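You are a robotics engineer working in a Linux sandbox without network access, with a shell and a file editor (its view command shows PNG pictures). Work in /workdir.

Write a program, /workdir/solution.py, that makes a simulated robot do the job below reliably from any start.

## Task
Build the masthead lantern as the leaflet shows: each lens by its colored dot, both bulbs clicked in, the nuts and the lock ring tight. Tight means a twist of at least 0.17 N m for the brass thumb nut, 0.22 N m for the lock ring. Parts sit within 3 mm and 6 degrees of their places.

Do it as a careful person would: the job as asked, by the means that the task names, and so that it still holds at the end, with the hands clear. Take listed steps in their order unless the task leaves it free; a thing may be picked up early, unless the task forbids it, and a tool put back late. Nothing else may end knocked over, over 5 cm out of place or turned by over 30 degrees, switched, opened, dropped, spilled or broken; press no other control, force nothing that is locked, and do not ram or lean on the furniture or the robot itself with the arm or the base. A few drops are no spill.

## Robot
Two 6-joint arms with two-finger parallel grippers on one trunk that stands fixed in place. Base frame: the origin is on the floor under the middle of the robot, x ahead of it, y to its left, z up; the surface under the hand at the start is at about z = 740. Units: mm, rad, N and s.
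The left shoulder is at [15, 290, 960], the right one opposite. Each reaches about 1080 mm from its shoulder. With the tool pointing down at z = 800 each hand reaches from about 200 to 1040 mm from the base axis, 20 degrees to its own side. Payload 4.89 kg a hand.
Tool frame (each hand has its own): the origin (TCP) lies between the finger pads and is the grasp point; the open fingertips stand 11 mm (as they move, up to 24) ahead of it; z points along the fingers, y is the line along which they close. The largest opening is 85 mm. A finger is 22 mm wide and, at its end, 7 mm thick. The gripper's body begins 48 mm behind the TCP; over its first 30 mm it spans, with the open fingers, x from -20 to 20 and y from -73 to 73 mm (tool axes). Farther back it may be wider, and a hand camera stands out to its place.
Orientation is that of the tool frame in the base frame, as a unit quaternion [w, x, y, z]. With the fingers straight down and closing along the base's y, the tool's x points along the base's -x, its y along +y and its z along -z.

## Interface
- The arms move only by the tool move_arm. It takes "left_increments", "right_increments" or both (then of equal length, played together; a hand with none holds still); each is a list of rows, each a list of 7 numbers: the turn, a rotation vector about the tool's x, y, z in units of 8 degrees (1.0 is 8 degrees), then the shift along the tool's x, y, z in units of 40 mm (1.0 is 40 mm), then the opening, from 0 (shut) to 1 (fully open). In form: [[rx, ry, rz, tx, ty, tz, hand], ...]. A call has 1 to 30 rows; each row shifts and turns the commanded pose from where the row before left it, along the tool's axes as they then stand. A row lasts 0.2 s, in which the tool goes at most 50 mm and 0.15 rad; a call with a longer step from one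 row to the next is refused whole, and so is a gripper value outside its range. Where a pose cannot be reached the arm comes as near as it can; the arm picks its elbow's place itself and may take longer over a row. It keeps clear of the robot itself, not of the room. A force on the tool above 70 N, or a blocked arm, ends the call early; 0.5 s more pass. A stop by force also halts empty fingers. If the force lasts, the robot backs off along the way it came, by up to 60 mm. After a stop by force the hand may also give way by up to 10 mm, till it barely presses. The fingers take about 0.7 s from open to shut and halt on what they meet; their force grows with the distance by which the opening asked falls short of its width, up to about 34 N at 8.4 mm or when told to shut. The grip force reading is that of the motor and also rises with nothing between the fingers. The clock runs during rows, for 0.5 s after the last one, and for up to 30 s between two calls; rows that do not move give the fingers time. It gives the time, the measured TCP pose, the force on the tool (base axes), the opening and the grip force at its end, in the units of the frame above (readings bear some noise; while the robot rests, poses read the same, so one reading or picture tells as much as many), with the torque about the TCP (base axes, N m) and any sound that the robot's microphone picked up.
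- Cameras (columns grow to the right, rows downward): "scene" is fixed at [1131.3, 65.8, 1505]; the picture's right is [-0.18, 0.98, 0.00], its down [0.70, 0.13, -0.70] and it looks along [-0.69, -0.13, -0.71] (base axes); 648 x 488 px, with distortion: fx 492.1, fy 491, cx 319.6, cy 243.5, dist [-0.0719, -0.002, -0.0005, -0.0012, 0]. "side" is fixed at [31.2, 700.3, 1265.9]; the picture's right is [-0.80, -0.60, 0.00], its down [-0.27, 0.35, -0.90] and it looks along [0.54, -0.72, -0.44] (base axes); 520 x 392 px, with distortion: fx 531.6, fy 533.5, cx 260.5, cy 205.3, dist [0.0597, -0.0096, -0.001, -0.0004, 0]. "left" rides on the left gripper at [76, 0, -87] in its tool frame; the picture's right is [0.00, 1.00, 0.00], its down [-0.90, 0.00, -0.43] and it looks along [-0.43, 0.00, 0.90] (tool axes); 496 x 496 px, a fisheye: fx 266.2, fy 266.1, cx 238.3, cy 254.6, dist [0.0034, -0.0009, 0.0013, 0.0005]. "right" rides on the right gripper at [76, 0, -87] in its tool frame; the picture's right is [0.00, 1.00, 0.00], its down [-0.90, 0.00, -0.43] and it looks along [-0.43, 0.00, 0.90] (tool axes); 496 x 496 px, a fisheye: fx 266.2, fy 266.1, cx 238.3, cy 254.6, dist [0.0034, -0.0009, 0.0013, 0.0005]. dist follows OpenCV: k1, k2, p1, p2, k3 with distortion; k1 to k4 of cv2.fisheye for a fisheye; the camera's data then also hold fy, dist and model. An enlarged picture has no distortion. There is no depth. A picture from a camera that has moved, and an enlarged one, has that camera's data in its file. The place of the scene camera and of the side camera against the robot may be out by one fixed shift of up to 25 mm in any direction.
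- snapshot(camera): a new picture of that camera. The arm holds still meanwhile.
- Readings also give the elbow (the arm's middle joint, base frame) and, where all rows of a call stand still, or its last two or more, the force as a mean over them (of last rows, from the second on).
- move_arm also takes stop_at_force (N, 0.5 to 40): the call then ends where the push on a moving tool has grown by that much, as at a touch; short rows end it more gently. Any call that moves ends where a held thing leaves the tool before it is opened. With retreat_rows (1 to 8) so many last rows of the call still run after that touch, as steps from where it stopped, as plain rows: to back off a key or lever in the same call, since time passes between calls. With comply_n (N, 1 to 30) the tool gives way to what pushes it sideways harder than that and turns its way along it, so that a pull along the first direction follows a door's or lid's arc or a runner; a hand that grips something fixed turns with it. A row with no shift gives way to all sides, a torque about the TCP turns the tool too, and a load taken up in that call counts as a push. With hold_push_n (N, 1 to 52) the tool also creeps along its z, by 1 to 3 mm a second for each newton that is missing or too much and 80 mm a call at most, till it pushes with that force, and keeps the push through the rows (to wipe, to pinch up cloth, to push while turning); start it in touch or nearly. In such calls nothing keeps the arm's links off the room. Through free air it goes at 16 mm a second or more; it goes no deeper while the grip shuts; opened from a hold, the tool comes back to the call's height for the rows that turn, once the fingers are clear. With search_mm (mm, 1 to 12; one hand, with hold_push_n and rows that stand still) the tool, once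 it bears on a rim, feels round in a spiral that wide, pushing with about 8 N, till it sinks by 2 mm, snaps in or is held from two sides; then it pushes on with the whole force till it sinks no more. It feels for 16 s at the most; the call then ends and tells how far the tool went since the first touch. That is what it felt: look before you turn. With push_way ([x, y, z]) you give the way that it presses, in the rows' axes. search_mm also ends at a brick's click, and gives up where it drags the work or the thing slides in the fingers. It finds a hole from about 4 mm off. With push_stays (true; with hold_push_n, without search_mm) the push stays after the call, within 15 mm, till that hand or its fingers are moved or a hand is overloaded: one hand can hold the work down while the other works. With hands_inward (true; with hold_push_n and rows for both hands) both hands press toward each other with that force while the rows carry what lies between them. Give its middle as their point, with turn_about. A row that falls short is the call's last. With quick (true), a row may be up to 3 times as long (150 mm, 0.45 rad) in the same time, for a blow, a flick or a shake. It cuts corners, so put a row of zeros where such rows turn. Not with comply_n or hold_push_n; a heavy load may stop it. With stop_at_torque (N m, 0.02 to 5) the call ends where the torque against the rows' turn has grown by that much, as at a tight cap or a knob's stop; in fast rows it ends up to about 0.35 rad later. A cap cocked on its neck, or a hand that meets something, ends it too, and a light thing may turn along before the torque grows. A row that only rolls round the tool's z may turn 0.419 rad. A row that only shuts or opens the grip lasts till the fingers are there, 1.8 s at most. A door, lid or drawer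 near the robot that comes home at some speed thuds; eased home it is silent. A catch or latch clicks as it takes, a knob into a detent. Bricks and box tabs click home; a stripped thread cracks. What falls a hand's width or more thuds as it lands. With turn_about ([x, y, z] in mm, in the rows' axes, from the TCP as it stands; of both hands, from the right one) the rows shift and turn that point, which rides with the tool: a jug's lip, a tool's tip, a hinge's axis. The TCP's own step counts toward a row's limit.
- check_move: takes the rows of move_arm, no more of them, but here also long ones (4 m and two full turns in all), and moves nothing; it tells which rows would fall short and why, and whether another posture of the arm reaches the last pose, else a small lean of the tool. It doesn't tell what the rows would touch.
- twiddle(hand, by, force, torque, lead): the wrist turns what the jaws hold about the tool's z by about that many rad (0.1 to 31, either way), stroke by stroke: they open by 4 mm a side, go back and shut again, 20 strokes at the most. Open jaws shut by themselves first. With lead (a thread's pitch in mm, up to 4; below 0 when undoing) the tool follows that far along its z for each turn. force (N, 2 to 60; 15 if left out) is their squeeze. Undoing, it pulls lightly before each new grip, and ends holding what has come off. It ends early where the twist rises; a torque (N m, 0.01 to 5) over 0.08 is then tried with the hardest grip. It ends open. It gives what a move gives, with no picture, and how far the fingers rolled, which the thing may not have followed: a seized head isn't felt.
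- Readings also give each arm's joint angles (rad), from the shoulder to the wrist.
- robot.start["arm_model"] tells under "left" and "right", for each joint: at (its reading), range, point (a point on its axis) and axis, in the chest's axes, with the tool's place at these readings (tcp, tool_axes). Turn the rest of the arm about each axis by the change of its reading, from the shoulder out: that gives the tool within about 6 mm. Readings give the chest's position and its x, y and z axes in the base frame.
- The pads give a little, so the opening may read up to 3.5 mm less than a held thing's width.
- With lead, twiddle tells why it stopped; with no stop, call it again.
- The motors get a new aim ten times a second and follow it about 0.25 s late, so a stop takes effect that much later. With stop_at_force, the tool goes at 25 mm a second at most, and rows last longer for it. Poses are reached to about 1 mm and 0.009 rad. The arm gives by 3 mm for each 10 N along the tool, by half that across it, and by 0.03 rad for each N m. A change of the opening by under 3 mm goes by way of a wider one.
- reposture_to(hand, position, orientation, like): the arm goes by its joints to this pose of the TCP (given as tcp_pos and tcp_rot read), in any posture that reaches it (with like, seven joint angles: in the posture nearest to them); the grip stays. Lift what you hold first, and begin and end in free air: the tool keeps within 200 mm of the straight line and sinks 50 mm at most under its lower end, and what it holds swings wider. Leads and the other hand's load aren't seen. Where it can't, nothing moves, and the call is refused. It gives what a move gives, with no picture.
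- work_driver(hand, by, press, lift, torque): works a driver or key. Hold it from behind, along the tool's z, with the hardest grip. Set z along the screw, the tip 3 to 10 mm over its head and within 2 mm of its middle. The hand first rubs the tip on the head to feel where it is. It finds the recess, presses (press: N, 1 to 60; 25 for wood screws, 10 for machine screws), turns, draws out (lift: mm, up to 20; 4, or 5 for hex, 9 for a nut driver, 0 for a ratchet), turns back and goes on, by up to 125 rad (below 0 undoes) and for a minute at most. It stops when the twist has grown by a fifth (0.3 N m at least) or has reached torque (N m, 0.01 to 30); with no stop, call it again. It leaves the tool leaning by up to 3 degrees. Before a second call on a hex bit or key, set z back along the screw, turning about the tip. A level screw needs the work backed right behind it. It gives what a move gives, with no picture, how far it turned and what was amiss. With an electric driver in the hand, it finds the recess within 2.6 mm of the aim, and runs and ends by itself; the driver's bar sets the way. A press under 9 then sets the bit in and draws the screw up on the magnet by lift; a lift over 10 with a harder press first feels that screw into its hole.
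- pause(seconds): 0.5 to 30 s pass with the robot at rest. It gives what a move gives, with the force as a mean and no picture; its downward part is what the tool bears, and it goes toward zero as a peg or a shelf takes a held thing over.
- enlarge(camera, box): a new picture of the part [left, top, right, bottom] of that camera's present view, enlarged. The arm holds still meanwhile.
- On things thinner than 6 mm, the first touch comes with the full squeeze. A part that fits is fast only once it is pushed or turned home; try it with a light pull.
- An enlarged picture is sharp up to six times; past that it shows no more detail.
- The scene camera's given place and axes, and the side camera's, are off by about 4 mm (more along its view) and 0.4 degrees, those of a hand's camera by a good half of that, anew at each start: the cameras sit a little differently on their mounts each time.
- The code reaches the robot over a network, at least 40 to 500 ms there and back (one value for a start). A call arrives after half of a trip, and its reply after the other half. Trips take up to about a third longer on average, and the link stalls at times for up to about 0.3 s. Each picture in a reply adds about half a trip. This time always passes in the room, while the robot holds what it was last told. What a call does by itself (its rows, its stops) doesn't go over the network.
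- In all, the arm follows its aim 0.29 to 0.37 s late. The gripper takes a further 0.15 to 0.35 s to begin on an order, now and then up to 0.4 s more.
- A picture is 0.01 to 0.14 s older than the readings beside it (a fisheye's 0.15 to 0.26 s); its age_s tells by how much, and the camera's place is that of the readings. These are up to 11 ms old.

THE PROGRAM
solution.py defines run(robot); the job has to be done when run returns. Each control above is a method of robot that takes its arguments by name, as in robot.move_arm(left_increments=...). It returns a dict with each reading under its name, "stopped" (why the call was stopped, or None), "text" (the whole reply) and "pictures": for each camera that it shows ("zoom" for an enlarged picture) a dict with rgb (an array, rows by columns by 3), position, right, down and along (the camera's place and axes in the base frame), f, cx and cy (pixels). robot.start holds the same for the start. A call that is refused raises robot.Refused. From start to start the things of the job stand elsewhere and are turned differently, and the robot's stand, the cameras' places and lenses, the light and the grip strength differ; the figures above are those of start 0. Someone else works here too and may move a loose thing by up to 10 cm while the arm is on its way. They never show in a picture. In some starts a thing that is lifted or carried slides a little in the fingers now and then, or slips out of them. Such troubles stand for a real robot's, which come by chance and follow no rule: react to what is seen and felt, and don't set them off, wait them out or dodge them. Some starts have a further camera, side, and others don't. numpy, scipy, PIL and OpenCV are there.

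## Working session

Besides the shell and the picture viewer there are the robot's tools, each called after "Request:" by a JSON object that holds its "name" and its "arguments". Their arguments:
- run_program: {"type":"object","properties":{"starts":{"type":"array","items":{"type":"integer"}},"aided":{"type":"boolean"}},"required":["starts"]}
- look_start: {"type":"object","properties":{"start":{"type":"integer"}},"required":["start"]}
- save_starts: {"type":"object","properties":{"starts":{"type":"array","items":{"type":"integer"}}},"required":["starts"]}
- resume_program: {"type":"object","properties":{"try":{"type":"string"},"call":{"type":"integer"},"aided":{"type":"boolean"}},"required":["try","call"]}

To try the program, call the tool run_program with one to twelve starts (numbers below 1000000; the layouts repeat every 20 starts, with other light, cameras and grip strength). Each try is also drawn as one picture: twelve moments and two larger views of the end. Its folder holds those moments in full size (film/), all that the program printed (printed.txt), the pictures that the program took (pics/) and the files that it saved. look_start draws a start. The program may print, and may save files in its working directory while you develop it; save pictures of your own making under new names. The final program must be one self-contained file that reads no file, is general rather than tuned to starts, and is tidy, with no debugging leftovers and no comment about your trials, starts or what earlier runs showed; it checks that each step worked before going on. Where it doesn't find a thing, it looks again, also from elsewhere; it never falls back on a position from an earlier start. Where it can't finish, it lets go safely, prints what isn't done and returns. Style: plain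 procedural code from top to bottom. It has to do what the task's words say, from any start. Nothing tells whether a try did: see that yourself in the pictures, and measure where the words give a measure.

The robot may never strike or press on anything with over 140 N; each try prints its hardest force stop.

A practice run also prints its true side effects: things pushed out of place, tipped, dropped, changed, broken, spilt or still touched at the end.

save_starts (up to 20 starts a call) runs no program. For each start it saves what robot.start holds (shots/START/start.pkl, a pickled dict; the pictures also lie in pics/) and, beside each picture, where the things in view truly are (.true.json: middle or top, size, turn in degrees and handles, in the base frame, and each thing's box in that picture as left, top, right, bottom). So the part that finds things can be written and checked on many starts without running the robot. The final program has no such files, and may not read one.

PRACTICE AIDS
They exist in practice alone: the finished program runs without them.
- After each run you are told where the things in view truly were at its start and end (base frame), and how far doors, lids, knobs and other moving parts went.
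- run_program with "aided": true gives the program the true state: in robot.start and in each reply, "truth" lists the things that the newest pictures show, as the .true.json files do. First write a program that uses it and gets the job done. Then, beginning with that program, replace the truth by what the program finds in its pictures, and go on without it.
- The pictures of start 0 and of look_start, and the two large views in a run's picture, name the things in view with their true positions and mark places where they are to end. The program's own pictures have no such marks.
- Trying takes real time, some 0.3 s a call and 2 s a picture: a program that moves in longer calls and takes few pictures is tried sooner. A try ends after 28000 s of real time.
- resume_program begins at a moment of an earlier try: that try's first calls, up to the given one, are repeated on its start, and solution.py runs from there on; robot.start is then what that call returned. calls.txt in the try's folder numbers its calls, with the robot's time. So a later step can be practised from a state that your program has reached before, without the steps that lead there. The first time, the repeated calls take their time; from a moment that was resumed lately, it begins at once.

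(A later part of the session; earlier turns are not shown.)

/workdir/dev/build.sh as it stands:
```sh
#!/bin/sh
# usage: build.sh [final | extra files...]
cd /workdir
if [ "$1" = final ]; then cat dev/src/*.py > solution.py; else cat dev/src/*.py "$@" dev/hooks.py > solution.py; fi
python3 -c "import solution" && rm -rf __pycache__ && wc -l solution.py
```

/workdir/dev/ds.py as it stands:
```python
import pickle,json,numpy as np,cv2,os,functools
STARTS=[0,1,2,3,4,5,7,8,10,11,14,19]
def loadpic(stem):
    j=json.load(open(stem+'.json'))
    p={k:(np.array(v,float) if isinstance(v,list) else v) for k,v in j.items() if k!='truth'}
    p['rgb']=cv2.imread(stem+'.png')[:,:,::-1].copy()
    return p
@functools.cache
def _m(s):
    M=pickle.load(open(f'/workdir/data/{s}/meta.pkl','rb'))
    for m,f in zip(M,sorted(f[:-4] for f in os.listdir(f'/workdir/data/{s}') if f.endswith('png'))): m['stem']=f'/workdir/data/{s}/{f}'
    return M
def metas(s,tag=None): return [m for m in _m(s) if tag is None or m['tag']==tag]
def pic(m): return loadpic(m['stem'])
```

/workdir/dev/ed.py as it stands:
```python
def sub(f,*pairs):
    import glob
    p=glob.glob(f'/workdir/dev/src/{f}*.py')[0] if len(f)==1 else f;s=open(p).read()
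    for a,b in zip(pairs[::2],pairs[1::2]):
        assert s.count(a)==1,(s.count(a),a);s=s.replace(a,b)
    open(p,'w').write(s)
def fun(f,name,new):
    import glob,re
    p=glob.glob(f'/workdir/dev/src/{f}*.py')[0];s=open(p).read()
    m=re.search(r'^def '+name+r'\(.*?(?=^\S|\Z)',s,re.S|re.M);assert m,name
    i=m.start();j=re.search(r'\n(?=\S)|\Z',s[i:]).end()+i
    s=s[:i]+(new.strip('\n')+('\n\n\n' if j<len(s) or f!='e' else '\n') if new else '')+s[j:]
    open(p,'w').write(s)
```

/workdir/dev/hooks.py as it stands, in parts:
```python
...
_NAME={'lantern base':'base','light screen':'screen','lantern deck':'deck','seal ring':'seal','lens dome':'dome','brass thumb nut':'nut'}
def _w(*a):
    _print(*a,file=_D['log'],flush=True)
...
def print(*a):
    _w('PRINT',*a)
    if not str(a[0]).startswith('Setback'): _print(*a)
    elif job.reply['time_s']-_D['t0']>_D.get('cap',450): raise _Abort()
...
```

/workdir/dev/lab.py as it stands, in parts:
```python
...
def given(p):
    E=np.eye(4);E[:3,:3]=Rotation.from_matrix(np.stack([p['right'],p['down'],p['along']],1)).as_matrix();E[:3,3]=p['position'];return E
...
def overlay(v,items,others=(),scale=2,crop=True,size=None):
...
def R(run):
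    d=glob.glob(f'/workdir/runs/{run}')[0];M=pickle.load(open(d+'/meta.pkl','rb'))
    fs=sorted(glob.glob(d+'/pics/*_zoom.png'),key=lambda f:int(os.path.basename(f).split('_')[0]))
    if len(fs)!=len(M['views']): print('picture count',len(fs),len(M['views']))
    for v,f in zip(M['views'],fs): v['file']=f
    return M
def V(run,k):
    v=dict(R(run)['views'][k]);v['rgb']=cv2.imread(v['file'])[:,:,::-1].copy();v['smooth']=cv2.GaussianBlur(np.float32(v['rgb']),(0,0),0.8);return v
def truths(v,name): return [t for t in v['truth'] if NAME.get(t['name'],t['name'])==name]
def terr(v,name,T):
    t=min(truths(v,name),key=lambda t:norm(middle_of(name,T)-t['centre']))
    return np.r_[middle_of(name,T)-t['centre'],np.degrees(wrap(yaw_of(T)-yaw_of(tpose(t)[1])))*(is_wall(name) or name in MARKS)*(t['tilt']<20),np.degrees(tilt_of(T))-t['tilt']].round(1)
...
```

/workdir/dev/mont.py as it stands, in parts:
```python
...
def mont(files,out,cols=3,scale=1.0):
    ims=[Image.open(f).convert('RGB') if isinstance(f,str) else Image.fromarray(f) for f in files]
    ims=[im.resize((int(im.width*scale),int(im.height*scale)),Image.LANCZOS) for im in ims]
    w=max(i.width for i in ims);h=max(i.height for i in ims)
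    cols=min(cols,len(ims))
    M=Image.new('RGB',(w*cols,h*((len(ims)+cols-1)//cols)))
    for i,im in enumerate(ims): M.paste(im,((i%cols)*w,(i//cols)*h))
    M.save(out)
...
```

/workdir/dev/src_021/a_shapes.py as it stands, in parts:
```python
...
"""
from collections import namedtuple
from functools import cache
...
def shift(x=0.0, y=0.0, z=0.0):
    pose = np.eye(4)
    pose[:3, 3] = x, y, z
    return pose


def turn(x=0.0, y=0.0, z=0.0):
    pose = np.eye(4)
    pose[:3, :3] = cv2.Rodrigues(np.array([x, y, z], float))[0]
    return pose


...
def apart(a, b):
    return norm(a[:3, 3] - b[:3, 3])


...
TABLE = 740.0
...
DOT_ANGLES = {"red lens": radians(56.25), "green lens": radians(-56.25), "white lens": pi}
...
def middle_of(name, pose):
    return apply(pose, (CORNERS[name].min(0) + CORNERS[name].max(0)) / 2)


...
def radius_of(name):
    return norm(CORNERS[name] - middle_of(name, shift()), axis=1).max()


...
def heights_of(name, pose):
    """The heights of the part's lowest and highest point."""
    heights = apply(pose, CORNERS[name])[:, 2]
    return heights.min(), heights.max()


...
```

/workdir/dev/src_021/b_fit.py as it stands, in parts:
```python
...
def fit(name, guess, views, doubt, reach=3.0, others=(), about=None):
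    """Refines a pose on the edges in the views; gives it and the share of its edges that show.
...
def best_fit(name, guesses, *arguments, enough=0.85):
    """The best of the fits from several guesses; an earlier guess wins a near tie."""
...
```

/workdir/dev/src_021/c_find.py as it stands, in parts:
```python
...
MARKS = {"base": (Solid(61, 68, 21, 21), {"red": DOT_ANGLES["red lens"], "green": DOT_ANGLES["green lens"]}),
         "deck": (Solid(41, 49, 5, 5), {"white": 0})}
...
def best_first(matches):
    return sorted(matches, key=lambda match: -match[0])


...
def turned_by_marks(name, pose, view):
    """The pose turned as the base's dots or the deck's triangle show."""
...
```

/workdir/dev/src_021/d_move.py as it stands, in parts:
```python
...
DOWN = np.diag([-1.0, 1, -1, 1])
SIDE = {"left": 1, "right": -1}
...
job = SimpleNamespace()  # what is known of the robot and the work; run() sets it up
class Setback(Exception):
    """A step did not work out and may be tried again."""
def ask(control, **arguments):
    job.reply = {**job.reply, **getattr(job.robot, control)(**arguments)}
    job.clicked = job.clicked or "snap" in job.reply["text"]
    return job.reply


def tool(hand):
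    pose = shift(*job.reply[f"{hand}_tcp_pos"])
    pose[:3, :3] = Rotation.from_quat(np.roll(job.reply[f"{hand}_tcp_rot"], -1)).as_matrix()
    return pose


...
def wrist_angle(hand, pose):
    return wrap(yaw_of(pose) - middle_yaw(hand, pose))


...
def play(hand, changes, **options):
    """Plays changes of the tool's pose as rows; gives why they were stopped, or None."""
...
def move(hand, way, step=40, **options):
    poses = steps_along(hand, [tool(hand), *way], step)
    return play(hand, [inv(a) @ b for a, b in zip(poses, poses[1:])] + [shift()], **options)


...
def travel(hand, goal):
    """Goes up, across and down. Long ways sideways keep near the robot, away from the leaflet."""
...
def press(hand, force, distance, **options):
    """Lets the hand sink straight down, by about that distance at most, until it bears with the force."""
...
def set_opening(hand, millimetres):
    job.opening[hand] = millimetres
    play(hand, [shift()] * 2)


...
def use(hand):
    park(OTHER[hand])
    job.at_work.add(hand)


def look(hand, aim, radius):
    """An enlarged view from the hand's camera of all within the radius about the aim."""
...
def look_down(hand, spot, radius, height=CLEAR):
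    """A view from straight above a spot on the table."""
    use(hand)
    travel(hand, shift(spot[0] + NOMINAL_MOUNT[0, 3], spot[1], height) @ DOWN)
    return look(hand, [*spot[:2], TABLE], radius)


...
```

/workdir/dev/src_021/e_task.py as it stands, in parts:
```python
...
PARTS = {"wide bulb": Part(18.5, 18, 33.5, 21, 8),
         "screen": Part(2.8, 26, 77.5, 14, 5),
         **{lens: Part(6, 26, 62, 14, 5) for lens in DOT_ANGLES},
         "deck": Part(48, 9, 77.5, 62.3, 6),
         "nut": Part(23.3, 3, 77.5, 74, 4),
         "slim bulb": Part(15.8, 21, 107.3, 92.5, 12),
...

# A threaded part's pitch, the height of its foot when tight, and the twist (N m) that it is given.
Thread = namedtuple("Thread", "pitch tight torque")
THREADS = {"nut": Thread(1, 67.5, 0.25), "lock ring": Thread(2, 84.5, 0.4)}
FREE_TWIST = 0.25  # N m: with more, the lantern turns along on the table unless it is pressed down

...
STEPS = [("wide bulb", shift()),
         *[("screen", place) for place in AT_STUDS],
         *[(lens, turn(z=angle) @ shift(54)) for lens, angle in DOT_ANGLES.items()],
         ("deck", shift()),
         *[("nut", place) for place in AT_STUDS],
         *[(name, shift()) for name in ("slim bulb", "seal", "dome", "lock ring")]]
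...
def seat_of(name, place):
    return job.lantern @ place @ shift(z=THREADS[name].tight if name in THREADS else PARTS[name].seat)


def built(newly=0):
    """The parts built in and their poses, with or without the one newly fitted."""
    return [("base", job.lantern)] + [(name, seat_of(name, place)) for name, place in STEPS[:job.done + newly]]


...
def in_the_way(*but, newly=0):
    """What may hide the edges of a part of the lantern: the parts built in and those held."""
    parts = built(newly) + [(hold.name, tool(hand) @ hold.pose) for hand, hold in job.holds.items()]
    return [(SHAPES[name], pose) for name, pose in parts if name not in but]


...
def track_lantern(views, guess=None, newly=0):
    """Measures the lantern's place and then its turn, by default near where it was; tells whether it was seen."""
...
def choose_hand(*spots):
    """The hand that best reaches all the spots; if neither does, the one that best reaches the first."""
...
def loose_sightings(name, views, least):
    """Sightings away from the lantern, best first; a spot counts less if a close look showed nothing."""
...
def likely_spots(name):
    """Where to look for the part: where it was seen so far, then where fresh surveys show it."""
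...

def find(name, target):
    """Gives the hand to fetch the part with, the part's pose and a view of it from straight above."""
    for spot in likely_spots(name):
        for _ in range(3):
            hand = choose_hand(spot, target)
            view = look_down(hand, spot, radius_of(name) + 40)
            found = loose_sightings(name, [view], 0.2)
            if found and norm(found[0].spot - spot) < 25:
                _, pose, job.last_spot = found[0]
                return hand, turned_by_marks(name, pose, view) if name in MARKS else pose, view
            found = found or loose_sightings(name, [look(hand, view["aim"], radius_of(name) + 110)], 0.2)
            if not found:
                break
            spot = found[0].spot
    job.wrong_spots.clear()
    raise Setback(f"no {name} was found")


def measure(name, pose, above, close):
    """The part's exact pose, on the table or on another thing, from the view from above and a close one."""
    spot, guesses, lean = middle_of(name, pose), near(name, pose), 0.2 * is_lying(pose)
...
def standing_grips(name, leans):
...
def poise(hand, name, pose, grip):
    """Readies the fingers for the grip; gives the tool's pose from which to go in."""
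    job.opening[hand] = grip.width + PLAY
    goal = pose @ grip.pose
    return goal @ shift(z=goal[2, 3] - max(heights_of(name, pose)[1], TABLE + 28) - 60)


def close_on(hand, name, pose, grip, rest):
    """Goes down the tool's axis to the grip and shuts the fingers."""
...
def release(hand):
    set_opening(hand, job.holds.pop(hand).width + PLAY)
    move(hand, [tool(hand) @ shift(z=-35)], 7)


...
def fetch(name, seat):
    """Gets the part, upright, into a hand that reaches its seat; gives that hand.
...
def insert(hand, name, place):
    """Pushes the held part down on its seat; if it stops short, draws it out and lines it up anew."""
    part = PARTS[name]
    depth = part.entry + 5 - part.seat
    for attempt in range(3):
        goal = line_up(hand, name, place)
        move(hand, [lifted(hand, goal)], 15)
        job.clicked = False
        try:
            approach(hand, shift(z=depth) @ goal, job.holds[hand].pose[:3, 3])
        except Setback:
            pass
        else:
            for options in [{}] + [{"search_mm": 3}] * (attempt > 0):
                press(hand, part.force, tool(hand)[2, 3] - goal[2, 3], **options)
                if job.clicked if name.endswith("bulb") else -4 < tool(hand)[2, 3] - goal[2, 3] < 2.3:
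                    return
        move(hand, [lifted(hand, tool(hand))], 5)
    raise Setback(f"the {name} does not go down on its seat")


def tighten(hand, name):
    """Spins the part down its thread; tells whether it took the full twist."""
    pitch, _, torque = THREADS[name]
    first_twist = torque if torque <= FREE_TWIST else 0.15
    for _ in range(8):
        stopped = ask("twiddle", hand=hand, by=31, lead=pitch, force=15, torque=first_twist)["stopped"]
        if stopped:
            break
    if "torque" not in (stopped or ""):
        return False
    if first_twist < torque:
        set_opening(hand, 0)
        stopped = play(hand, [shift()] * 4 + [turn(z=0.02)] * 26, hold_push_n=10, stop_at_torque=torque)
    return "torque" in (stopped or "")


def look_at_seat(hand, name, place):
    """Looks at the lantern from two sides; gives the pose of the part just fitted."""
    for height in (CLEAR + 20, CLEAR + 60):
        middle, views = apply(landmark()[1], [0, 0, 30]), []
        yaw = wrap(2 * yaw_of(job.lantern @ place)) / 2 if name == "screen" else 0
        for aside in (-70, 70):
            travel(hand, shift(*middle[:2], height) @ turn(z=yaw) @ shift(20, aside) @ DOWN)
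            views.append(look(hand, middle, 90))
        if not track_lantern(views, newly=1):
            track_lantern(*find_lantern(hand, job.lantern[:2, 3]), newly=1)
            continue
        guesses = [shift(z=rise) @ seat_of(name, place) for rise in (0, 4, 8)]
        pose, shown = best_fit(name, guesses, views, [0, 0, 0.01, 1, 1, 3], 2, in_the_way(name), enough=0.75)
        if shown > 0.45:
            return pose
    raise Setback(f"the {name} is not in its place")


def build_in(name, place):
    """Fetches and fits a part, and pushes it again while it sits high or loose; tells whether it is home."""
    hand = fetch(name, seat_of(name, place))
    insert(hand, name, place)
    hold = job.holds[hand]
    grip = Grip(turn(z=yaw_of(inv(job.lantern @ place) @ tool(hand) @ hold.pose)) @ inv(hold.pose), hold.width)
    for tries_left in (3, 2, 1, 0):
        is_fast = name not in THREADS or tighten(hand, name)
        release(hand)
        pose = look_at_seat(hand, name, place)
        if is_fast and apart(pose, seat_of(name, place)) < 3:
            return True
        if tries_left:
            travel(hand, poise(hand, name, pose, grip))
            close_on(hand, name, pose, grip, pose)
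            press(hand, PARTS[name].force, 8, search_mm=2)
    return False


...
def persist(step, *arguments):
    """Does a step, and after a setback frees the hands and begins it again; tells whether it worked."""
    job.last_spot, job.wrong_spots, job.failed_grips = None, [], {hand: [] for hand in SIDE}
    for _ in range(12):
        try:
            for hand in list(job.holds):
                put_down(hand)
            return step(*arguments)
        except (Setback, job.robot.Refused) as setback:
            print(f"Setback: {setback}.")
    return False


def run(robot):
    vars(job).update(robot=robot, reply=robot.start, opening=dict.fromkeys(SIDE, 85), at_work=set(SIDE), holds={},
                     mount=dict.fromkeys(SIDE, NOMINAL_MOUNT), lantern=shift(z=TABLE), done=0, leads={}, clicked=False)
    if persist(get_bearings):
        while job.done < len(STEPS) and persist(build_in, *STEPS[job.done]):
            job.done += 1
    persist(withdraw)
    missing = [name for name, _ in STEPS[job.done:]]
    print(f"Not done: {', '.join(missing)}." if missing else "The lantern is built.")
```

```bash
cd /workdir; W=150 ./lg 021_start41 12 "servo/move|VIEW|SIGHT" | head -14; echo; W=150 ./lg 021_start52 5 "servo/move|VIEW|track_l|q0.[0-6]" | awk '/line_up\/travel/{on=1} on{print} /DEPTH/{exit}' | uniq | awk '!(/FIT/&&f++>0&&p~/FIT/){print}{p=$0}'; echo; W=150 ./lg 021_start69 7 "servo/move|VIEW|FIT" | head -12;  echo; W=150 ./lg 021_start42 7 "servo/move|VIEW|q0.[0-4]" | awk '/line_up\/travel/{on=1} on{print} /DEPTH/{exit}' | awk '!(/FIT/&&p==$2$3){print}{p=$2$3}'; grep -h -B3 "slipped out" runs/02[01]*/log.txt | grep -E "travel|move" | cut -c1-140; grep -h -A4 "slipped out" runs/02[01]*/log.txt | grep -E "MOVED|SIGHT" | cut -c1-140
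```

```text
STEP 12 seal t 1337.9 cpu 31
512 t1343 look_down/travel l [720.5 -8.5 924.4] y-0.3 w 26.4 
515 t1347 pick_up/travel l [647.9 -9.2 827.1] y0.2 w 58.4 
 FIT pick_up/measure seal q0.86 [647.4 -8.2 740.] y0.1 d [-0.3 0. 0.] err [0.3 -0.2 -0.]
 FIT pick_up/measure seal q0.91 [647.6 -8.2 738.7] y0.0 d [-0. -0. -7.3] err [0.5 -0.2 -1.3]
 FIT pick_up/measure seal q0.91 [647.6 -8.2 738.7] y0.0 d [0. -0. -0.] err [0.5 -0.2 -1.3]
 FIT pick_up/measure seal q0.89 [647.2 -8.2 740.] y0.1 d [-0.2 0. -0.] err [0. -0.2 -0.]
518 t1350 fetch/pick_up l [647.3 -8.7 828.3] y0.2 w 58.4 
519 t1354 close_on/approach l [648.1 -8.9 765.4] y0.2 w 58.4 
 MOVED seal ring [647.0, -8.0, 744.0] 82.0 -> [719.0, 8.0, 744.0] 77.0 0
524 t1361 pick_up/close_on/set_opening l [646.5 -7.8 763.9] y-0.0 w 0.0 
525 t1363 pick_up/close_on/set_opening l [646.7 -7.5 763.2] y-0.0 w 58.5 
526 t1365 pick_up/close_on l [646.6 -8.8 803.3] y-0.0 w 58.5 
PRINT Setback: the fingers did not close on the seal.

310 t547 line_up/travel l [586.6 120.2 891.5] y-46.2 w 6.1 
 FIT line_up/check_hold green lens q0.94 [586.4 119.9 841.2] y-136.3 d [-0.1 -0.4 -0.1] err [-0.3 0. 0.] tilt 0.2/0
315 t551 insert/insert l [590. 122.6 891.2] y-46.2 w 6.1 
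316 t553 insert/approach l [590.2 122.6 859.8] y-46.1 w 6.1 
320 t564 insert/insert/press l [589.7 121.5 809.8] y-46.2 F [-1.3, 0.8, 3.9] w 6.1 
321 t566 insert/insert/press l [589.8 121.4 809.8] y-46.2 F [-0.7, 0.2, 4.0] w 6.1 
322 t570 insert/insert l [589.4 121. 889.2] y-45.8 w 6.1 
323 t572 line_up/travel l [589.6 121. 892.3] y-45.8 w 6.1 
 FIT line_up/check_hold green lens q0.87 [590. 120.1 837.4] y-136.6 d [0.8 -0.7 -4.8] err [-0.2 -0.5 1.2] tilt 1.7/1
328 t576 insert/insert l [589.5 122. 896.1] y-45.3 w 6.1 
329 t578 insert/approach l [591. 122.3 865.3] y-45.4 w 6.1 
336 t592 insert/insert/press l [590.7 121.1 811.1] y-45.4 F [-1.2, -0.1, 4.4] w 6.1 
337 t595 insert/insert/press l [590.8 121.3 810.9] y-45.4 F [0.7, -1.7, 4.5] w 6.1 
 DEPTH green lens 2.0 grip 27.1

STEP 7 deck t 536.6 cpu 21
 SIGHT deck 8 0.40 [474. 469.] err [-0. -2.2 -0.9]
309 t541 look_down/travel l [549.6 469. 925.5] y-0.1 w 16.9 
 SIGHT deck 1 0.61 [474. 471.] err [-0.4 -0.3 -0.9]
312 t546 pick_up/travel l [472.5 469.4 844.1] y6.8 w 58.6 
315 t549 fetch/pick_up l [474.3 470.4 844.3] y6.8 w 58.6 
316 t553 close_on/approach l [474.3 471.1 772.] y6.7 w 58.6 
318 t556 pick_up/close_on/set_opening l [473.5 470.5 770.] y6.7 w 48.2 
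321 t560 fetch/pick_up l [474. 470.8 784.5] y6.7 w 48.2 
322 t562 line_up/travel l [466.3 412. 856.9] y-16.7 F [-0.8, 0.2, 0.0] w 0.0 STOP the held thing left the tool; the commanded pose is now the measured
 MOVED lantern deck [474.0, 471.0, 777.0] 156.0 -> [474.0, 472.0, 763.0] 150.0 0
PRINT Setback: the deck slipped out of the fingers.

324 t610 line_up/travel l [600.4 57.2 910.2] y-13.9 w 47.9 
 FIT line_up/track_lantern ('rims', 'base') q0.70 [513.5 79.8 740.] y-28.8 d [0.2 0.2 -0.] 
 FIT line_up/check_hold deck q0.81 [600.1 57.6 880.7] y-28.9 d [-0.1 0.1 0.] err [-0.2 -0.3 -0.2] tilt 0.4/0
329 t617 insert/insert l [514.1 80. 870.7] y-13.9 w 47.8 
330 t619 insert/approach l [513.1 79.3 855.5] y-13.6 w 47.8 
333 t626 insert/insert/press l [514.8 79. 846.4] y-14.4 F [1.2, 1.5, 4.2] w 47.8 
334 t629 insert/insert/press l [514.8 78.9 846.4] y-14.4 F [1.0, 2.3, 3.4] w 47.8 
335 t632 insert/insert l [514.1 79.2 867.9] y-13.9 w 47.8 
336 t634 line_up/travel l [601.1 57.4 911.] y-13.9 w 47.8 
 FIT line_up/track_lantern ('rims', 'base') q0.71 [513.6 79.5 740.] y-28.8 d [-0. -0.3 -0.] 
 FIT line_up/check_hold deck q0.74 [600.7 57.4 880.9] y-28.9 d [-0. -0. -0.6] err [-0.6 -0.3 0.] tilt 0.2/0
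341 t641 insert/insert l [514.7 79.5 871.6] y-13.9 w 47.8 
342 t643 insert/approach l [514.6 80.5 856.] y-13.9 w 47.8 
344 t649 insert/insert/press l [514.4 79.2 846.3] y-14.4 F [0.8, 2.6, 3.7] w 47.8 
345 t652 insert/insert/press l [514.3 79.2 846.3] y-14.4 F [1.5, 2.0, 3.9] w 47.8 
346 t661 insert/insert/press l [514.2 78.2 832.4] y-12.1 F [-0.2, -0.1, -2.1] w 47.8 STOP it sank and bears again, or is held from two sides; the comm
 MOVED light screen [481.0, 52.0, 778.0] -141.0 -> [483.0, 50.0, 778.0] -138.0 0
 MOVED green lens [518.0, 34.0, 778.0] -84.0 -> [522.0, 33.0, 778.0] -81.0 0
 MOVED white lens [478.0, 99.0, 778.0] 151.0 -> [478.0, 96.0, 778.0] 154.0 0
 DEPTH deck -0.1 grip 21.3
425 t864 fetch/pick_up/move l [296.    9.5 782.2] y-44.8 F [-1.3, 0.0, -0.5] Mz -0.01 w 23.5  
426 t866 line_up/travel/move l [382.8 106.2 878.4] y-24.4 F [-0.4, -0.8, 0.0] Mz -0.04 w 0.0 STOP stopped in row 8 (left hand): the held thi
324 t679 fetch/pick_up/move l [370.3 106.  804.8] y41.6 F [-0.3, 0.1, -0.3] Mz 0.0 w 2.9  
325 t682 line_up/travel/move l [477.9 132.2 870.9] y-27.1 F [-0.4, -0.6, -0.3] Mz 0.02 w 0.0 STOP stopped in row 13 (left hand): the held th
172 t271 fetch/pick_up/move r [ 607.2 -324.1  804.3] y-115.8 F [-0.6, 0.6, -0.3] Mz -0.01 w 2.8  
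173 t274 line_up/travel/move r [ 593.9 -231.3  868.9] y-62.4 F [-0.3, 0.1, -0.1] Mz 0.01 w 0.1 STOP stopped in row 11 (right hand): the held
438 t1068 fetch/pick_up/move l [463.6 -21.7 781.5] y0.9 F [-0.6, -0.3, -0.2] Mz -0.04 w 23.7  
439 t1070 line_up/travel/move l [493.2  93.5 870.4] y0.3 F [-0.3, -0.2, -0.4] Mz -0.04 w 0.0 STOP stopped in row 8 (left hand): the held thi
155 t254 fetch/pick_up/move l [370.6 106.7 805.4] y41.9 F [-0.6, -0.5, 0.1] Mz 0.0 w 2.6  
156 t257 line_up/travel/move l [428.2 120.8 871.1] y3.9 F [-0.2, -0.4, 0.6] Mz 0.02 w 0.0 STOP stopped in row 9 (left hand): the held thing 
321 t560 fetch/pick_up/move l [474.  470.8 784.5] y6.7 F [-0.2, 0.6, -2.4] Mz -0.01 w 48.2  
322 t562 line_up/travel/move l [466.3 412.  856.9] y-16.7 F [-0.8, 0.2, 0.0] Mz -0.03 w 0.0 STOP stopped in row 7 (left hand): the held thin
   MOVED brass thumb nut [306.0, -81.0, 752.0] 87.0 -> [305.0, -100.0, 752.0] -93.0 90
     SIGHT nut 1 0.60 [282.  55.] err [-0.3 -0.3 -0. ] tilt 0.0/0
     SIGHT screen 1 
     SIGHT screen 1 0.81 [ 621. -283.] err [ 0.3 -0.5  0.4] tilt 90.0/90
     SIGHT nut 1 0.75 [464. -25.] err [-0.4  0.  -0. ] tilt 0.0/0
     SIGHT screen 1 0.13 [409. 111.] err [-21.3 -13.9  20. ] tilt 0.0/90
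     SIGHT deck 1 0.62 [473. 472.] err [-0.9 -0.3 -0.9] tilt 0.0/0
```

```bash
cd /workdir; cat > tmp/m10.py <<'P'
from lab import *
ims=[]
for d in sorted(glob.glob('runs/02[01]*')):
    run=os.path.basename(d);M=R(run)
    F=[f for f in M['fits'] if f['name']=='deck']
    H=[f for f in F if f['by']=='line_up/check_hold']
    if not H: continue
    h=H[0];m=[f for f in F if f['by']=='pick_up/measure' and f['views'][0]<h['views'][0]][-1];c=[f for f in F if f['by']=='pick_up/check_hold' and f['views'][0]<h['views'][0]][-1]
    vm,vh,vc=V(run,m['views'][0]),V(run,h['views'][0]),V(run,c['views'][0]);at=vh['tool']
    p,q=fit('deck',h['pose'],[vh],[0,0,.03,.2,.2,2],2,(),at@shift(z=12))
    g=vc['tool']@inv(at)@h['guess']
    pc,qc=fit('deck',g,[vc],[0,0,.03,2,.2,0],2,(),vc['tool']@shift(z=12))
    print(run[2:],'measure',terr(vm,'deck',m['guess'])[3],terr(vm,'deck',m['pose'])[3],'marks',terr(vm,'deck',turned_by_marks('deck',m['pose'],vm))[3],'| closed',terr(vc,'deck',g)[3],terr(vc,'deck',pc)[3],'| hand',terr(vh,'deck',h['pose'])[3],'free',terr(vh,'deck',p)[3],'marks',terr(vh,'deck',turned_by_marks('deck',p,vh))[3])
    if run in('021_start42','020_start58'): ims+=[overlay(v,[('deck',x)],(),2,False,600) for v,x in((vm,m['pose']),(vc,pc),(vh,p))]
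mont(ims,'tmp/a.png',3,1)
P
./py tmp/m10.py
```

```text
0_start40 measure 0.4 0.4 marks 0.2 | closed 0.3 0.6 | hand 0.4 free 1.2 marks -0.1
0_start44 measure 0.2 0.3 marks 0.8 | closed 0.2 0.4 | hand 0.3 free 1.1 marks 1.1
0_start46 measure -0.4 -0.4 marks -1.2 | closed -0.7 -0.5 | hand -0.6 free -0.4 marks -52.4
0_start49 measure -0.4 -0.5 marks -0.8 | closed 0.2 0.3 | hand -0.4 free -0.5 marks -39.2
0_start53 measure 0.6 0.6 marks 0.6 | closed 0.5 0.3 | hand 0.5 free 0.5 marks 0.7
0_start55 measure -0.3 -0.4 marks 0.1 | closed 0.0 -0.2 | hand 0.9 free 1.1 marks 1.6
0_start56 measure -0.4 -0.4 marks -0.9 | closed -0.3 -0.4 | hand -0.2 free -0.7 marks -1.2
0_start57 measure 0.0 0.0 marks 0.8 | closed -0.1 -0.1 | hand 0.1 free 0.4 marks 1.4
0_start58 measure -0.3 -0.3 marks -0.8 | closed 0.6 0.6 | hand 1.8 free 0.3 marks -121.7
0_start59 measure -0.2 -0.2 marks -0.4 | closed -0.3 -0.2 | hand 0.1 free 0.4 marks -80.9
1_start41 measure -0.2 -0.2 marks -0.2 | closed -0.4 0.0 | hand 0.2 free 0.4 marks 0.4
1_start42 measure 0.2 0.3 marks 0.3 | closed 0.5 0.2 | hand 0.1 free -0.4 marks -50.1
1_start43 measure 0.2 0.2 marks -0.6 | closed 0.5 0.2 | hand 0.0 free -0.4 marks -1.2
1_start45 measure -0.3 -0.3 marks 0.2 | closed -0.3 -0.4 | hand 0.1 free -0.1 marks 0.7
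1_start47 measure -0.0 0.0 marks -0.2 | closed 0.1 -0.2 | hand -0.4 free -0.6 marks 47.2
1_start48 measure 0.5 0.5 marks 0.8 | closed 0.6 0.5 | hand 0.2 free -0.1 marks 49.7
1_start50 measure -0.1 -0.1 marks -0.9 | closed -0.3 -0.2 | hand 0.0 free -0.1 marks -0.6
1_start51 measure 0.0 -0.1 marks 0.4 | closed -0.1 0.0 | hand -0.5 free -0.7 marks 0.3
1_start52 measure 0.2 0.2 marks -0.3 | closed 0.3 0.3 | hand 0.1 free 0.2 marks -40.0
1_start54 measure -0.2 -0.2 marks 0.3 | closed -0.2 -0.3 | hand -0.2 free -0.1 marks 0.4
1_start66 measure -0.5 -0.5 marks -1.2 | closed -0.7 -0.6 | hand -0.8 free -0.7 marks -53.5
1_start69 measure 0.1 0.1 marks -0.4 | closed 0.0 0.2 | hand 0.2 free 0.4 marks -40.1
```

View /workdir/tmp/a.png

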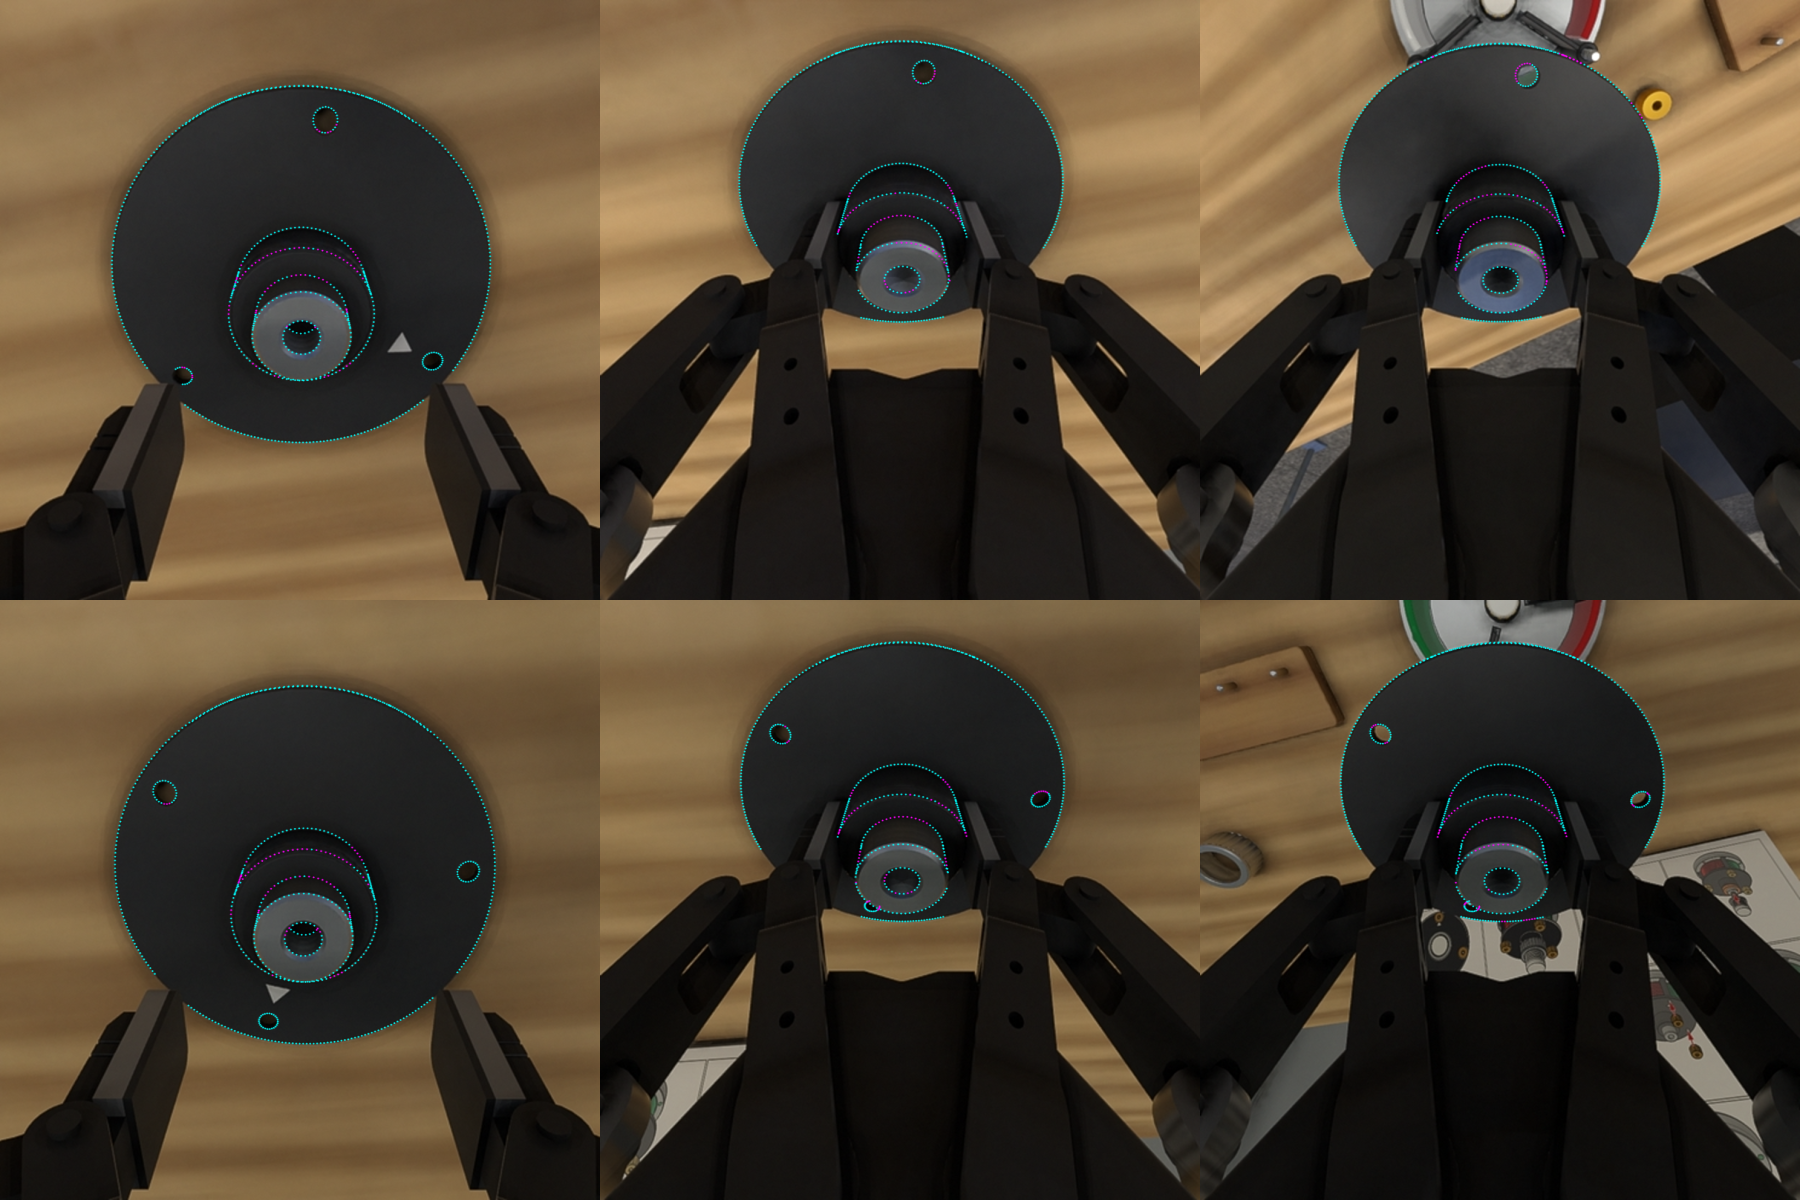

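```bash
cd /workdir; for s in 8 9 10; do W=260 ./lg 021_start47 $s "servo/move|VIEW|SIGHT|FIT|MOVED (light|red|green|white|wide|lantern deck)" | awk '/DEPTH/{on=1} on' | grep -v look_at_seat | sed "s/'stopped.*//"; done; ./py - <<'P'
from lab import *
for run in ('021_start47','021_start41','021_start66'):
  last=None
  for v in R(run)['views']:
    if 8<=v['done']<=11:
        t=truths(v,'base')[0];c=(t['centre'],t['yaw'])
        if c!=last: print(run[-2:],v['done'],v['by'][-20:],c,end=' | ');last=c
  print()
P
grep -h "DEPTH nut" runs/02[01]*/log.txt | awk '{printf "%s ",$NF}'
```

```text
 DEPTH nut 0.5 grip 20.8
383 t841 tighten l [559.1 79. 838.] y-169.6 w 36.0 ['fingers rolled: 18.675', 'strokes: 7']
384 t906 tighten l [558.7 79. 835.3] y-169.7 w 37.0 ['fingers rolled: 15.708', 'strokes: 6']
385 t975 tighten l [558.3 79.1 834.2] y-169.1 w 35.5 ['fingers rolled: 15.708', 'strokes: 6']
386 t1055 tighten l [557.8 79.6 832.8] y-50.3 w 35.4 ['fingers rolled: 10.489', 'strokes: 8']
387 t1111 tighten l [556.8 79.6 832.6] y111.3 F [0.1, -0.3, 0.0] w 35.4 STOP the twist at the wrist rose to the torque asked for ['fingers rolled: 7.191', 'strokes: 7']
388 t1113 release/set_opening l [556.8 79.6 832.6] y111.3 w 34.3 
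389 t1116 release l [555.9 81.3 867.6] y111.3 w 34.3 
 DEPTH nut -0.3 grip 21.2
422 t1241 tighten l [656.2 68.3 835.9] y-170.0 w 35.0 ['fingers rolled: 18.675', 'strokes: 7']
423 t1304 tighten l [655.8 68.3 833.6] y-169.9 w 35.0 ['fingers rolled: 15.708', 'strokes: 6']
424 t1370 tighten l [655.5 68.3 832.] y-58.2 F [0.0, 0.0, 0.2] w 35.0 STOP it turns too hard, or the strokes slip, at about 0.23 N m ['fingers rolled: 6.754', 'strokes: 8']
425 t1371 release/set_opening l [655.5 68.3 832.] y-58.2 w 35.0 
426 t1374 release l [655.9 67.2 867.4] y-58.2 w 35.0 
433 t1386 travel l [655.8 67.4 886.6] y0.0 w 35.0 
434 t1390 close_on/approach l [654.9 68.3 834.1] y-0.9 w 35.0 
437 t1395 close_on/set_opening l [655.8 68.4 834.3] y-0.8 w 23.7 
438 t1413 press l [652.2 64.8 832.9] y-2.6 F [3.6, -4.9, 0.3] w 23.4 ['the left tool went since the first touch: [-3.7, -3.6, -1.3]']
 MOVED brass thumb nut [556.0, 80.0, 816.0] 100.0 -> [554.0, 84.0, 816.0] 96.0 0
439 t1479 tighten l [650.9 63.9 832.4] y48.6 F [-0.2, -0.1, 0.2] w 35.4 STOP the twist at the wrist rose to the torque asked for ['fingers rolled: 7.767', 'strokes: 8']
440 t1481 release/set_opening l [650.8 63.8 832.4] y48.6 w 34.2 
441 t1483 release l [651.1 62.4 867.1] y48.6 w 34.2 
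 DEPTH nut -0.1 grip 20.9
475 t1611 tighten l [608.5 167. 838.3] y-159.6 w 36.7 ['fingers rolled: 18.5', 'strokes: 7']
476 t1674 tighten l [609.5 167.2 835.5] y-159.6 w 35.6 ['fingers rolled: 15.708', 'strokes: 6']
477 t1749 tighten l [608.5 167. 834.8] y102.9 F [0.4, 0.2, -0.2] w 35.6 STOP the twist at the wrist rose to the torque asked for ['fingers rolled: 11.118', 'strokes: 8']
478 t1752 release/set_opening l [608.5 167. 834.8] y102.9 w 48.3 
479 t1754 release l [608.7 167.6 869.6] y102.9 w 34.7 
47 8 fetch/find/look_down ([612.0, 108.0, 779.0], -62.0) | 47 8 look_at_seat ([610.0, 108.0, 779.0], -63.0) | 47 9 look_at_seat ([610.0, 107.0, 779.0], -63.0) | 47 9 look_at_seat ([609.0, 107.0, 779.0], -68.0) | 47 10 look_at_seat ([608.0, 107.0, 779.0], -67.0) | 
41 8 fetch/find/look_down ([581.0, 196.0, 779.0], 14.0) | 41 9 look_at_seat ([582.0, 196.0, 779.0], 14.0) | 41 10 look_at_seat ([581.0, 197.0, 779.0], 13.0) | 
66 8 fetch/find/look_down ([465.0, 163.0, 779.0], 49.0) | 66 8 look_at_seat ([465.0, 164.0, 779.0], 50.0) | 66 9 look_at_seat ([465.0, 165.0, 779.0], 50.0) | 66 10 look_at_seat ([464.0, 165.0, 779.0], 50.0) | 
30.8 30.8 30.7 35.9 35.7 35.6 24.1 23.8 23.5 32.0 32.3 31.6 27.2 26.7 27.2 41.7 42.4 42.0 22.0 21.6 21.4 26.6 26.7 27.0 38.4 37.3 37.6 42.1 41.9 42.1 31.3 30.4 30.5 22.6 23.3 22.7 28.8 28.5 28.9 29.9 29.9 30.2 20.8 21.2 20.9 24.6 24.5 24.7 24.2 25.0 24.6 31.9 31.4 31.3 27.1 27.5 27.5 30.2 30.0 29.8 20.8 20.9 20.9 22.7 23.1 22.8 
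```

```bash
cd /workdir; cat > tmp/m11.py <<'P'
from lab import *
import collections,lab
G=collections.defaultdict(lambda:([],[]))
for d in sorted(glob.glob('runs/021*'))+sorted(glob.glob('runs/020*'))[::2]:
    run=os.path.basename(d);M=R(run);job.holds={}
    for step in range(15):
        ks=[v['k'] for v in M['views'] if v['done']==step and v['by'].endswith('look_at_seat')][-2:]
        if len(ks)<2: continue
        vs=[V(run,k) for k in ks];job.done=step;job.lantern=vs[0]['lantern'];track_lantern(vs,newly=1)
        for absent in (0,1):
            job.done=step+absent
            if job.done>14: continue
            name,place=STEPS[job.done]
            p,q=best_fit(name,[shift(z=r)@seat_of(name,place) for r in(0,4,8)],vs,[0,0,.01,1,1,3],2,in_the_way(name),enough=.75)
            G[name][absent].append((q,apart(p,seat_of(name,place))))
for n,(a,b) in G.items():
    a,b=np.array(a),np.array(b or [(0,0)]);print(n,'present q',np.sort(a[:,0])[:3],'apart',np.sort(a[:,1])[-3:],'absent q',np.sort(b[:,0])[-3:])
P
./py tmp/m11.py
```

```text
wide bulb present q [0.81 0.82 0.82] apart [1.07 1.19 1.22] absent q [0]
screen present q [0.63 0.67 0.67] apart [1.29 1.32 1.44] absent q [0.29 0.29 0.3 ]
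red lens present q [0.81 0.83 0.84] apart [1.44 1.47 1.58] absent q [0.33 0.33 0.35]
green lens present q [0.82 0.84 0.85] apart [1.54 1.78 2.05] absent q [0.36 0.37 0.38]
white lens present q [0.72 0.78 0.79] apart [1.49 1.57 2.17] absent q [0.34 0.35 0.36]
deck present q [0.76 0.77 0.77] apart [0.95 1.14 1.2 ] absent q [0.12 0.13 0.13]
nut present q [0.62 0.63 0.63] apart [1.36 1.45 1.55] absent q [0.22 0.23 0.24]
slim bulb present q [0.79 0.8  0.8 ] apart [1.12 1.14 1.15] absent q [0.16 0.17 0.17]
seal present q [0.77 0.8  0.8 ] apart [0.92 0.97 1.33] absent q [0.66 0.66 0.69]
dome present q [0.59 0.61 0.62] apart [0.89 1.01 1.07] absent q [0.26 0.27 0.29]
lock ring present q [0.68 0.68 0.69] apart [1.81 1.99 2.1 ] absent q [0.31 0.32 0.33]
```

```bash
cd /workdir; sed -i 's/G\[name\]\[absent\].append((q,apart(p,seat_of(name,place))))/G[name][absent].append((q,(p-seat_of(name,place))[2,3]))/; s/.apart.,np.sort(a\[:,1\])\[-3:\]/"dz",np.percentile(a[:,1],[0,50,100]),"absent dz",np.percentile(b[:,1],[0,50,100])/' tmp/m11.py; ./py tmp/m11.py | sed -E 's/present q \[[^]]*\]//'
```

```text
wide bulb  dz [-1.22 -0.64  0.29] absent dz [0. 0. 0.] absent q [0]
screen  dz [-1.28 -0.56  0.65] absent dz [-3.63  2.71 19.22] absent q [0.29 0.29 0.3 ]
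red lens  dz [-0.93 -0.51  0.02] absent dz [-3.25  0.36  7.21] absent q [0.33 0.33 0.35]
green lens  dz [-1.04 -0.33  0.42] absent dz [-5.51  8.29 12.68] absent q [0.36 0.37 0.38]
white lens  dz [-1.41 -0.42  0.82] absent dz [-3.91  0.67 12.93] absent q [0.34 0.35 0.36]
deck  dz [-0.59 -0.13  0.23] absent dz [-3.79 -1.91 -0.54] absent q [0.12 0.13 0.13]
nut  dz [-0.47  0.27  1.41] absent dz [-4.56  1.35  6.  ] absent q [0.22 0.23 0.24]
slim bulb  dz [-1.1  -0.75 -0.37] absent dz [-2.63 -1.91  0.45] absent q [0.16 0.17 0.17]
seal  dz [-1.    0.05  0.55] absent dz [-8.11 -6.85 -6.13] absent q [0.66 0.66 0.69]
dome  dz [-0.75 -0.15  0.26] absent dz [-2.08  0.16  1.04] absent q [0.26 0.27 0.29]
lock ring  dz [-0.03  0.92  2.03] absent dz [-0.24  3.55  8.39] absent q [0.31 0.32 0.33]
```

```bash
cd /workdir; ./py - <<'P'
from ed import *
sub('a','from collections import namedtuple','import re\nfrom collections import namedtuple')
sub('e','''# A threaded part's pitch, the height of its foot when tight, and the twist (N m) that it is given.
Thread = namedtuple("Thread", "pitch tight torque")
THREADS = {"nut": Thread(1, 67.5, 0.25), "lock ring": Thread(2, 84.5, 0.4)}
''','''# A threaded part's pitch, the height of its foot when tight, and the twist (N m) needed and aimed at.
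Thread = namedtuple("Thread", "pitch tight needed torque")
THREADS = {"nut": Thread(1, 67.5, 0.17, 0.25), "lock ring": Thread(2, 85.5, 0.22, 0.37)}
''')
fun('e','find','''
def find(name, target):
    """Gives the hand to fetch the part with, the part's pose and a view of it from straight above."""
    for spot in likely_spots(name):
        for _ in range(3):
            hand = choose_hand(spot, target)
            view = look_down(hand, spot, radius_of(name) + 40)
            found = loose_sightings(name, [view], 0.2)
            if not found or found[0].score < 0.45:
                around = loose_sightings(name, [look(hand, view["aim"], radius_of(name) + 110)], 0.2)
                found = best_first(found + [sighting for sighting in around if norm(sighting.spot - spot) > 25])
            if not found:
                break
            if norm(found[0].spot - spot) <= 25:
                _, pose, job.last_spot = found[0]
                return hand, turned_by_marks(name, pose, view) if name in MARKS else pose, view
            spot = found[0].spot
    job.wrong_spots.clear()
    raise Setback(f"no {name} was found")
''')
fun('e','tighten','''
def tighten(hand, name):
    """Spins the part down its thread; tells whether it took more than the twist that is needed."""
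    pitch, tight, needed, torque = THREADS[name]
    first_twist = torque if torque <= FREE_TWIST else 0.15
    for _ in range(9):
        has_way_to_go = (tool(hand) @ job.holds[hand].pose)[2, 3] > TABLE + tight + 1
        lead = pitch if has_way_to_go else 0.1
        stopped = ask("twiddle", hand=hand, by=31, lead=lead, force=15, torque=first_twist)["stopped"] or ""
        if stopped and first_twist < torque:
            set_opening(hand, 0)
            stopped = play(hand, [shift()] * 4 + [turn(z=0.02)] * 26, hold_push_n=10, stop_at_torque=torque) or ""
        slipped_at = re.search(r"([\\d.]+) N m", stopped)
        if "torque" in stopped or (slipped_at and float(slipped_at[1]) > needed + 0.025):
            return True
    return False
''')
sub('e','''    """Looks at the lantern from two sides; gives the pose of the part just fitted."""
''','''    """Looks at the lantern from two sides; gives the part's pose on or over its seat, or None."""
    use(hand)
''','''        if shown > 0.45:
            return pose
    raise Setback(f"the {name} is not in its place")
''','''        if shown > 0.45 and pose[2, 3] > guesses[0][2, 3] - 3:
            return pose
    return None
''')
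fun('e','build_in','''
def push_home(hand, name, pose):
    """Grips a part that sits on the lantern and pushes it down."""
    grip = min(standing_grips(name, [0]), key=lambda grip: grip.cost + 0.1 * abs(wrist_angle(hand, pose @ grip.pose)))
    travel(hand, poise(hand, name, pose, grip))
    close_on(hand, name, pose, grip, pose)
    press(hand, PARTS[name].force, 8, search_mm=2)


def build_in(name, place):
    """Fetches and fits a part, and pushes it again while it sits high; tells whether it is home."""
    hand = choose_hand(seat_of(name, place)[:2, 3])
    pose = look_at_seat(hand, name, place) if job.was_inserted else None
    for _ in range(5):
        if pose is None:
            hand = fetch(name, seat_of(name, place))
            insert(hand, name, place)
        else:
            push_home(hand, name, pose)
        is_fast = tighten(hand, name) if name in THREADS else job.clicked or not name.endswith("bulb")
        release(hand)
        pose = look_at_seat(hand, name, place)
        if pose is not None and apart(pose, seat_of(name, place)) < 3:
            if not is_fast:
                job.not_done.append(f"making the {name} fast")
            return True
    return False
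''')
sub('e','''        job.clicked = False
        try:''','''        job.clicked, job.was_inserted = False, True
        try:''',
'''    job.last_spot, job.wrong_spots, job.failed_grips = None, [], {hand: [] for hand in SIDE}
''','''    vars(job).update(last_spot=None, wrong_spots=[], failed_grips={hand: [] for hand in SIDE},
                     clicked=False, was_inserted=False)
''','''lantern=shift(z=TABLE), done=0, leads={}, clicked=False)''','''lantern=shift(z=TABLE), leads={}, done=0, not_done=[])''',
'''    missing = [name for name, _ in STEPS[job.done:]]
    print(f"Not done: {', '.join(missing)}." if missing else "The lantern is built.")''','''    job.not_done += [f"fitting the {name}" for name, _ in STEPS[job.done:]]
    print(f"Not done: {', '.join(job.not_done)}." if job.not_done else "The lantern is built.")''')
P
cat > dev/x_lie.py <<'P'


# ======== experiment: lay each of some parts on its side first
_LAID = set()
_build_in = build_in
def build_in(name, place):
    seed = int(job.robot.start["left_tcp_pos"][0] * 10)
    rng = np.random.default_rng(seed + job.done)
    if job.done in (4, 5, 6, 8, 11, 13, 14) and job.done not in _LAID:
        hand = fetch(name, seat_of(name, place))
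        _LAID.add(job.done)
        hold = job.holds[hand]
        spot = hold.rest[:2, 3]
        # tilt about the closing line, so that the fingers stay at the part's sides
        at = tool(hand)
        if name in DOT_ANGLES:
            axis = at[:3, 0] * rng.choice([-1, 1])
            # lean so that the wrist goes toward the robot or sideways
            yaw = -np.arctan2(axis[1], axis[0]) + (pi if hand == "left" else 0)
            at = turn(x=-1.1 * SIDE[hand]) @ turn(z=yaw) @ at
        else:
            at = turn(x=-1.15 * SIDE[hand]) @ turn(z=pi / 2 * SIDE[hand]) @ DOWN
        at[:3, 3] = 0
        part = at @ hold.pose
        spot = np.array([np.clip(spot[0], 400, 600), np.clip(spot[1], -250, 420)])
        at = shift(*(spot - middle_of(name, part)[:2]), TABLE + 30 - heights_of(name, part)[0]) @ at
        at[2, 3] = max(at[2, 3], TABLE + 62)
        try:
            travel(hand, at)
        except Setback as s:
            _w("LAY", s)
        job.holds.pop(hand, None)
        set_opening(hand, hold.width + 25)
        move(hand, [shift(z=20) @ tool(hand) @ shift(z=-50)], 10)
        move(hand, [shift(z=120) @ tool(hand)], 20)
        job.last_spot = spot
        _w("PRINT laid", name, [(t["centre"], t["tilt"]) for t in job.reply["truth"] if _NAME.get(t["name"], t["name"]) == name])
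    return _build_in(name, place)
P
dev/build.sh dev/x_lie.py
```

```text
1377 solution.py
```

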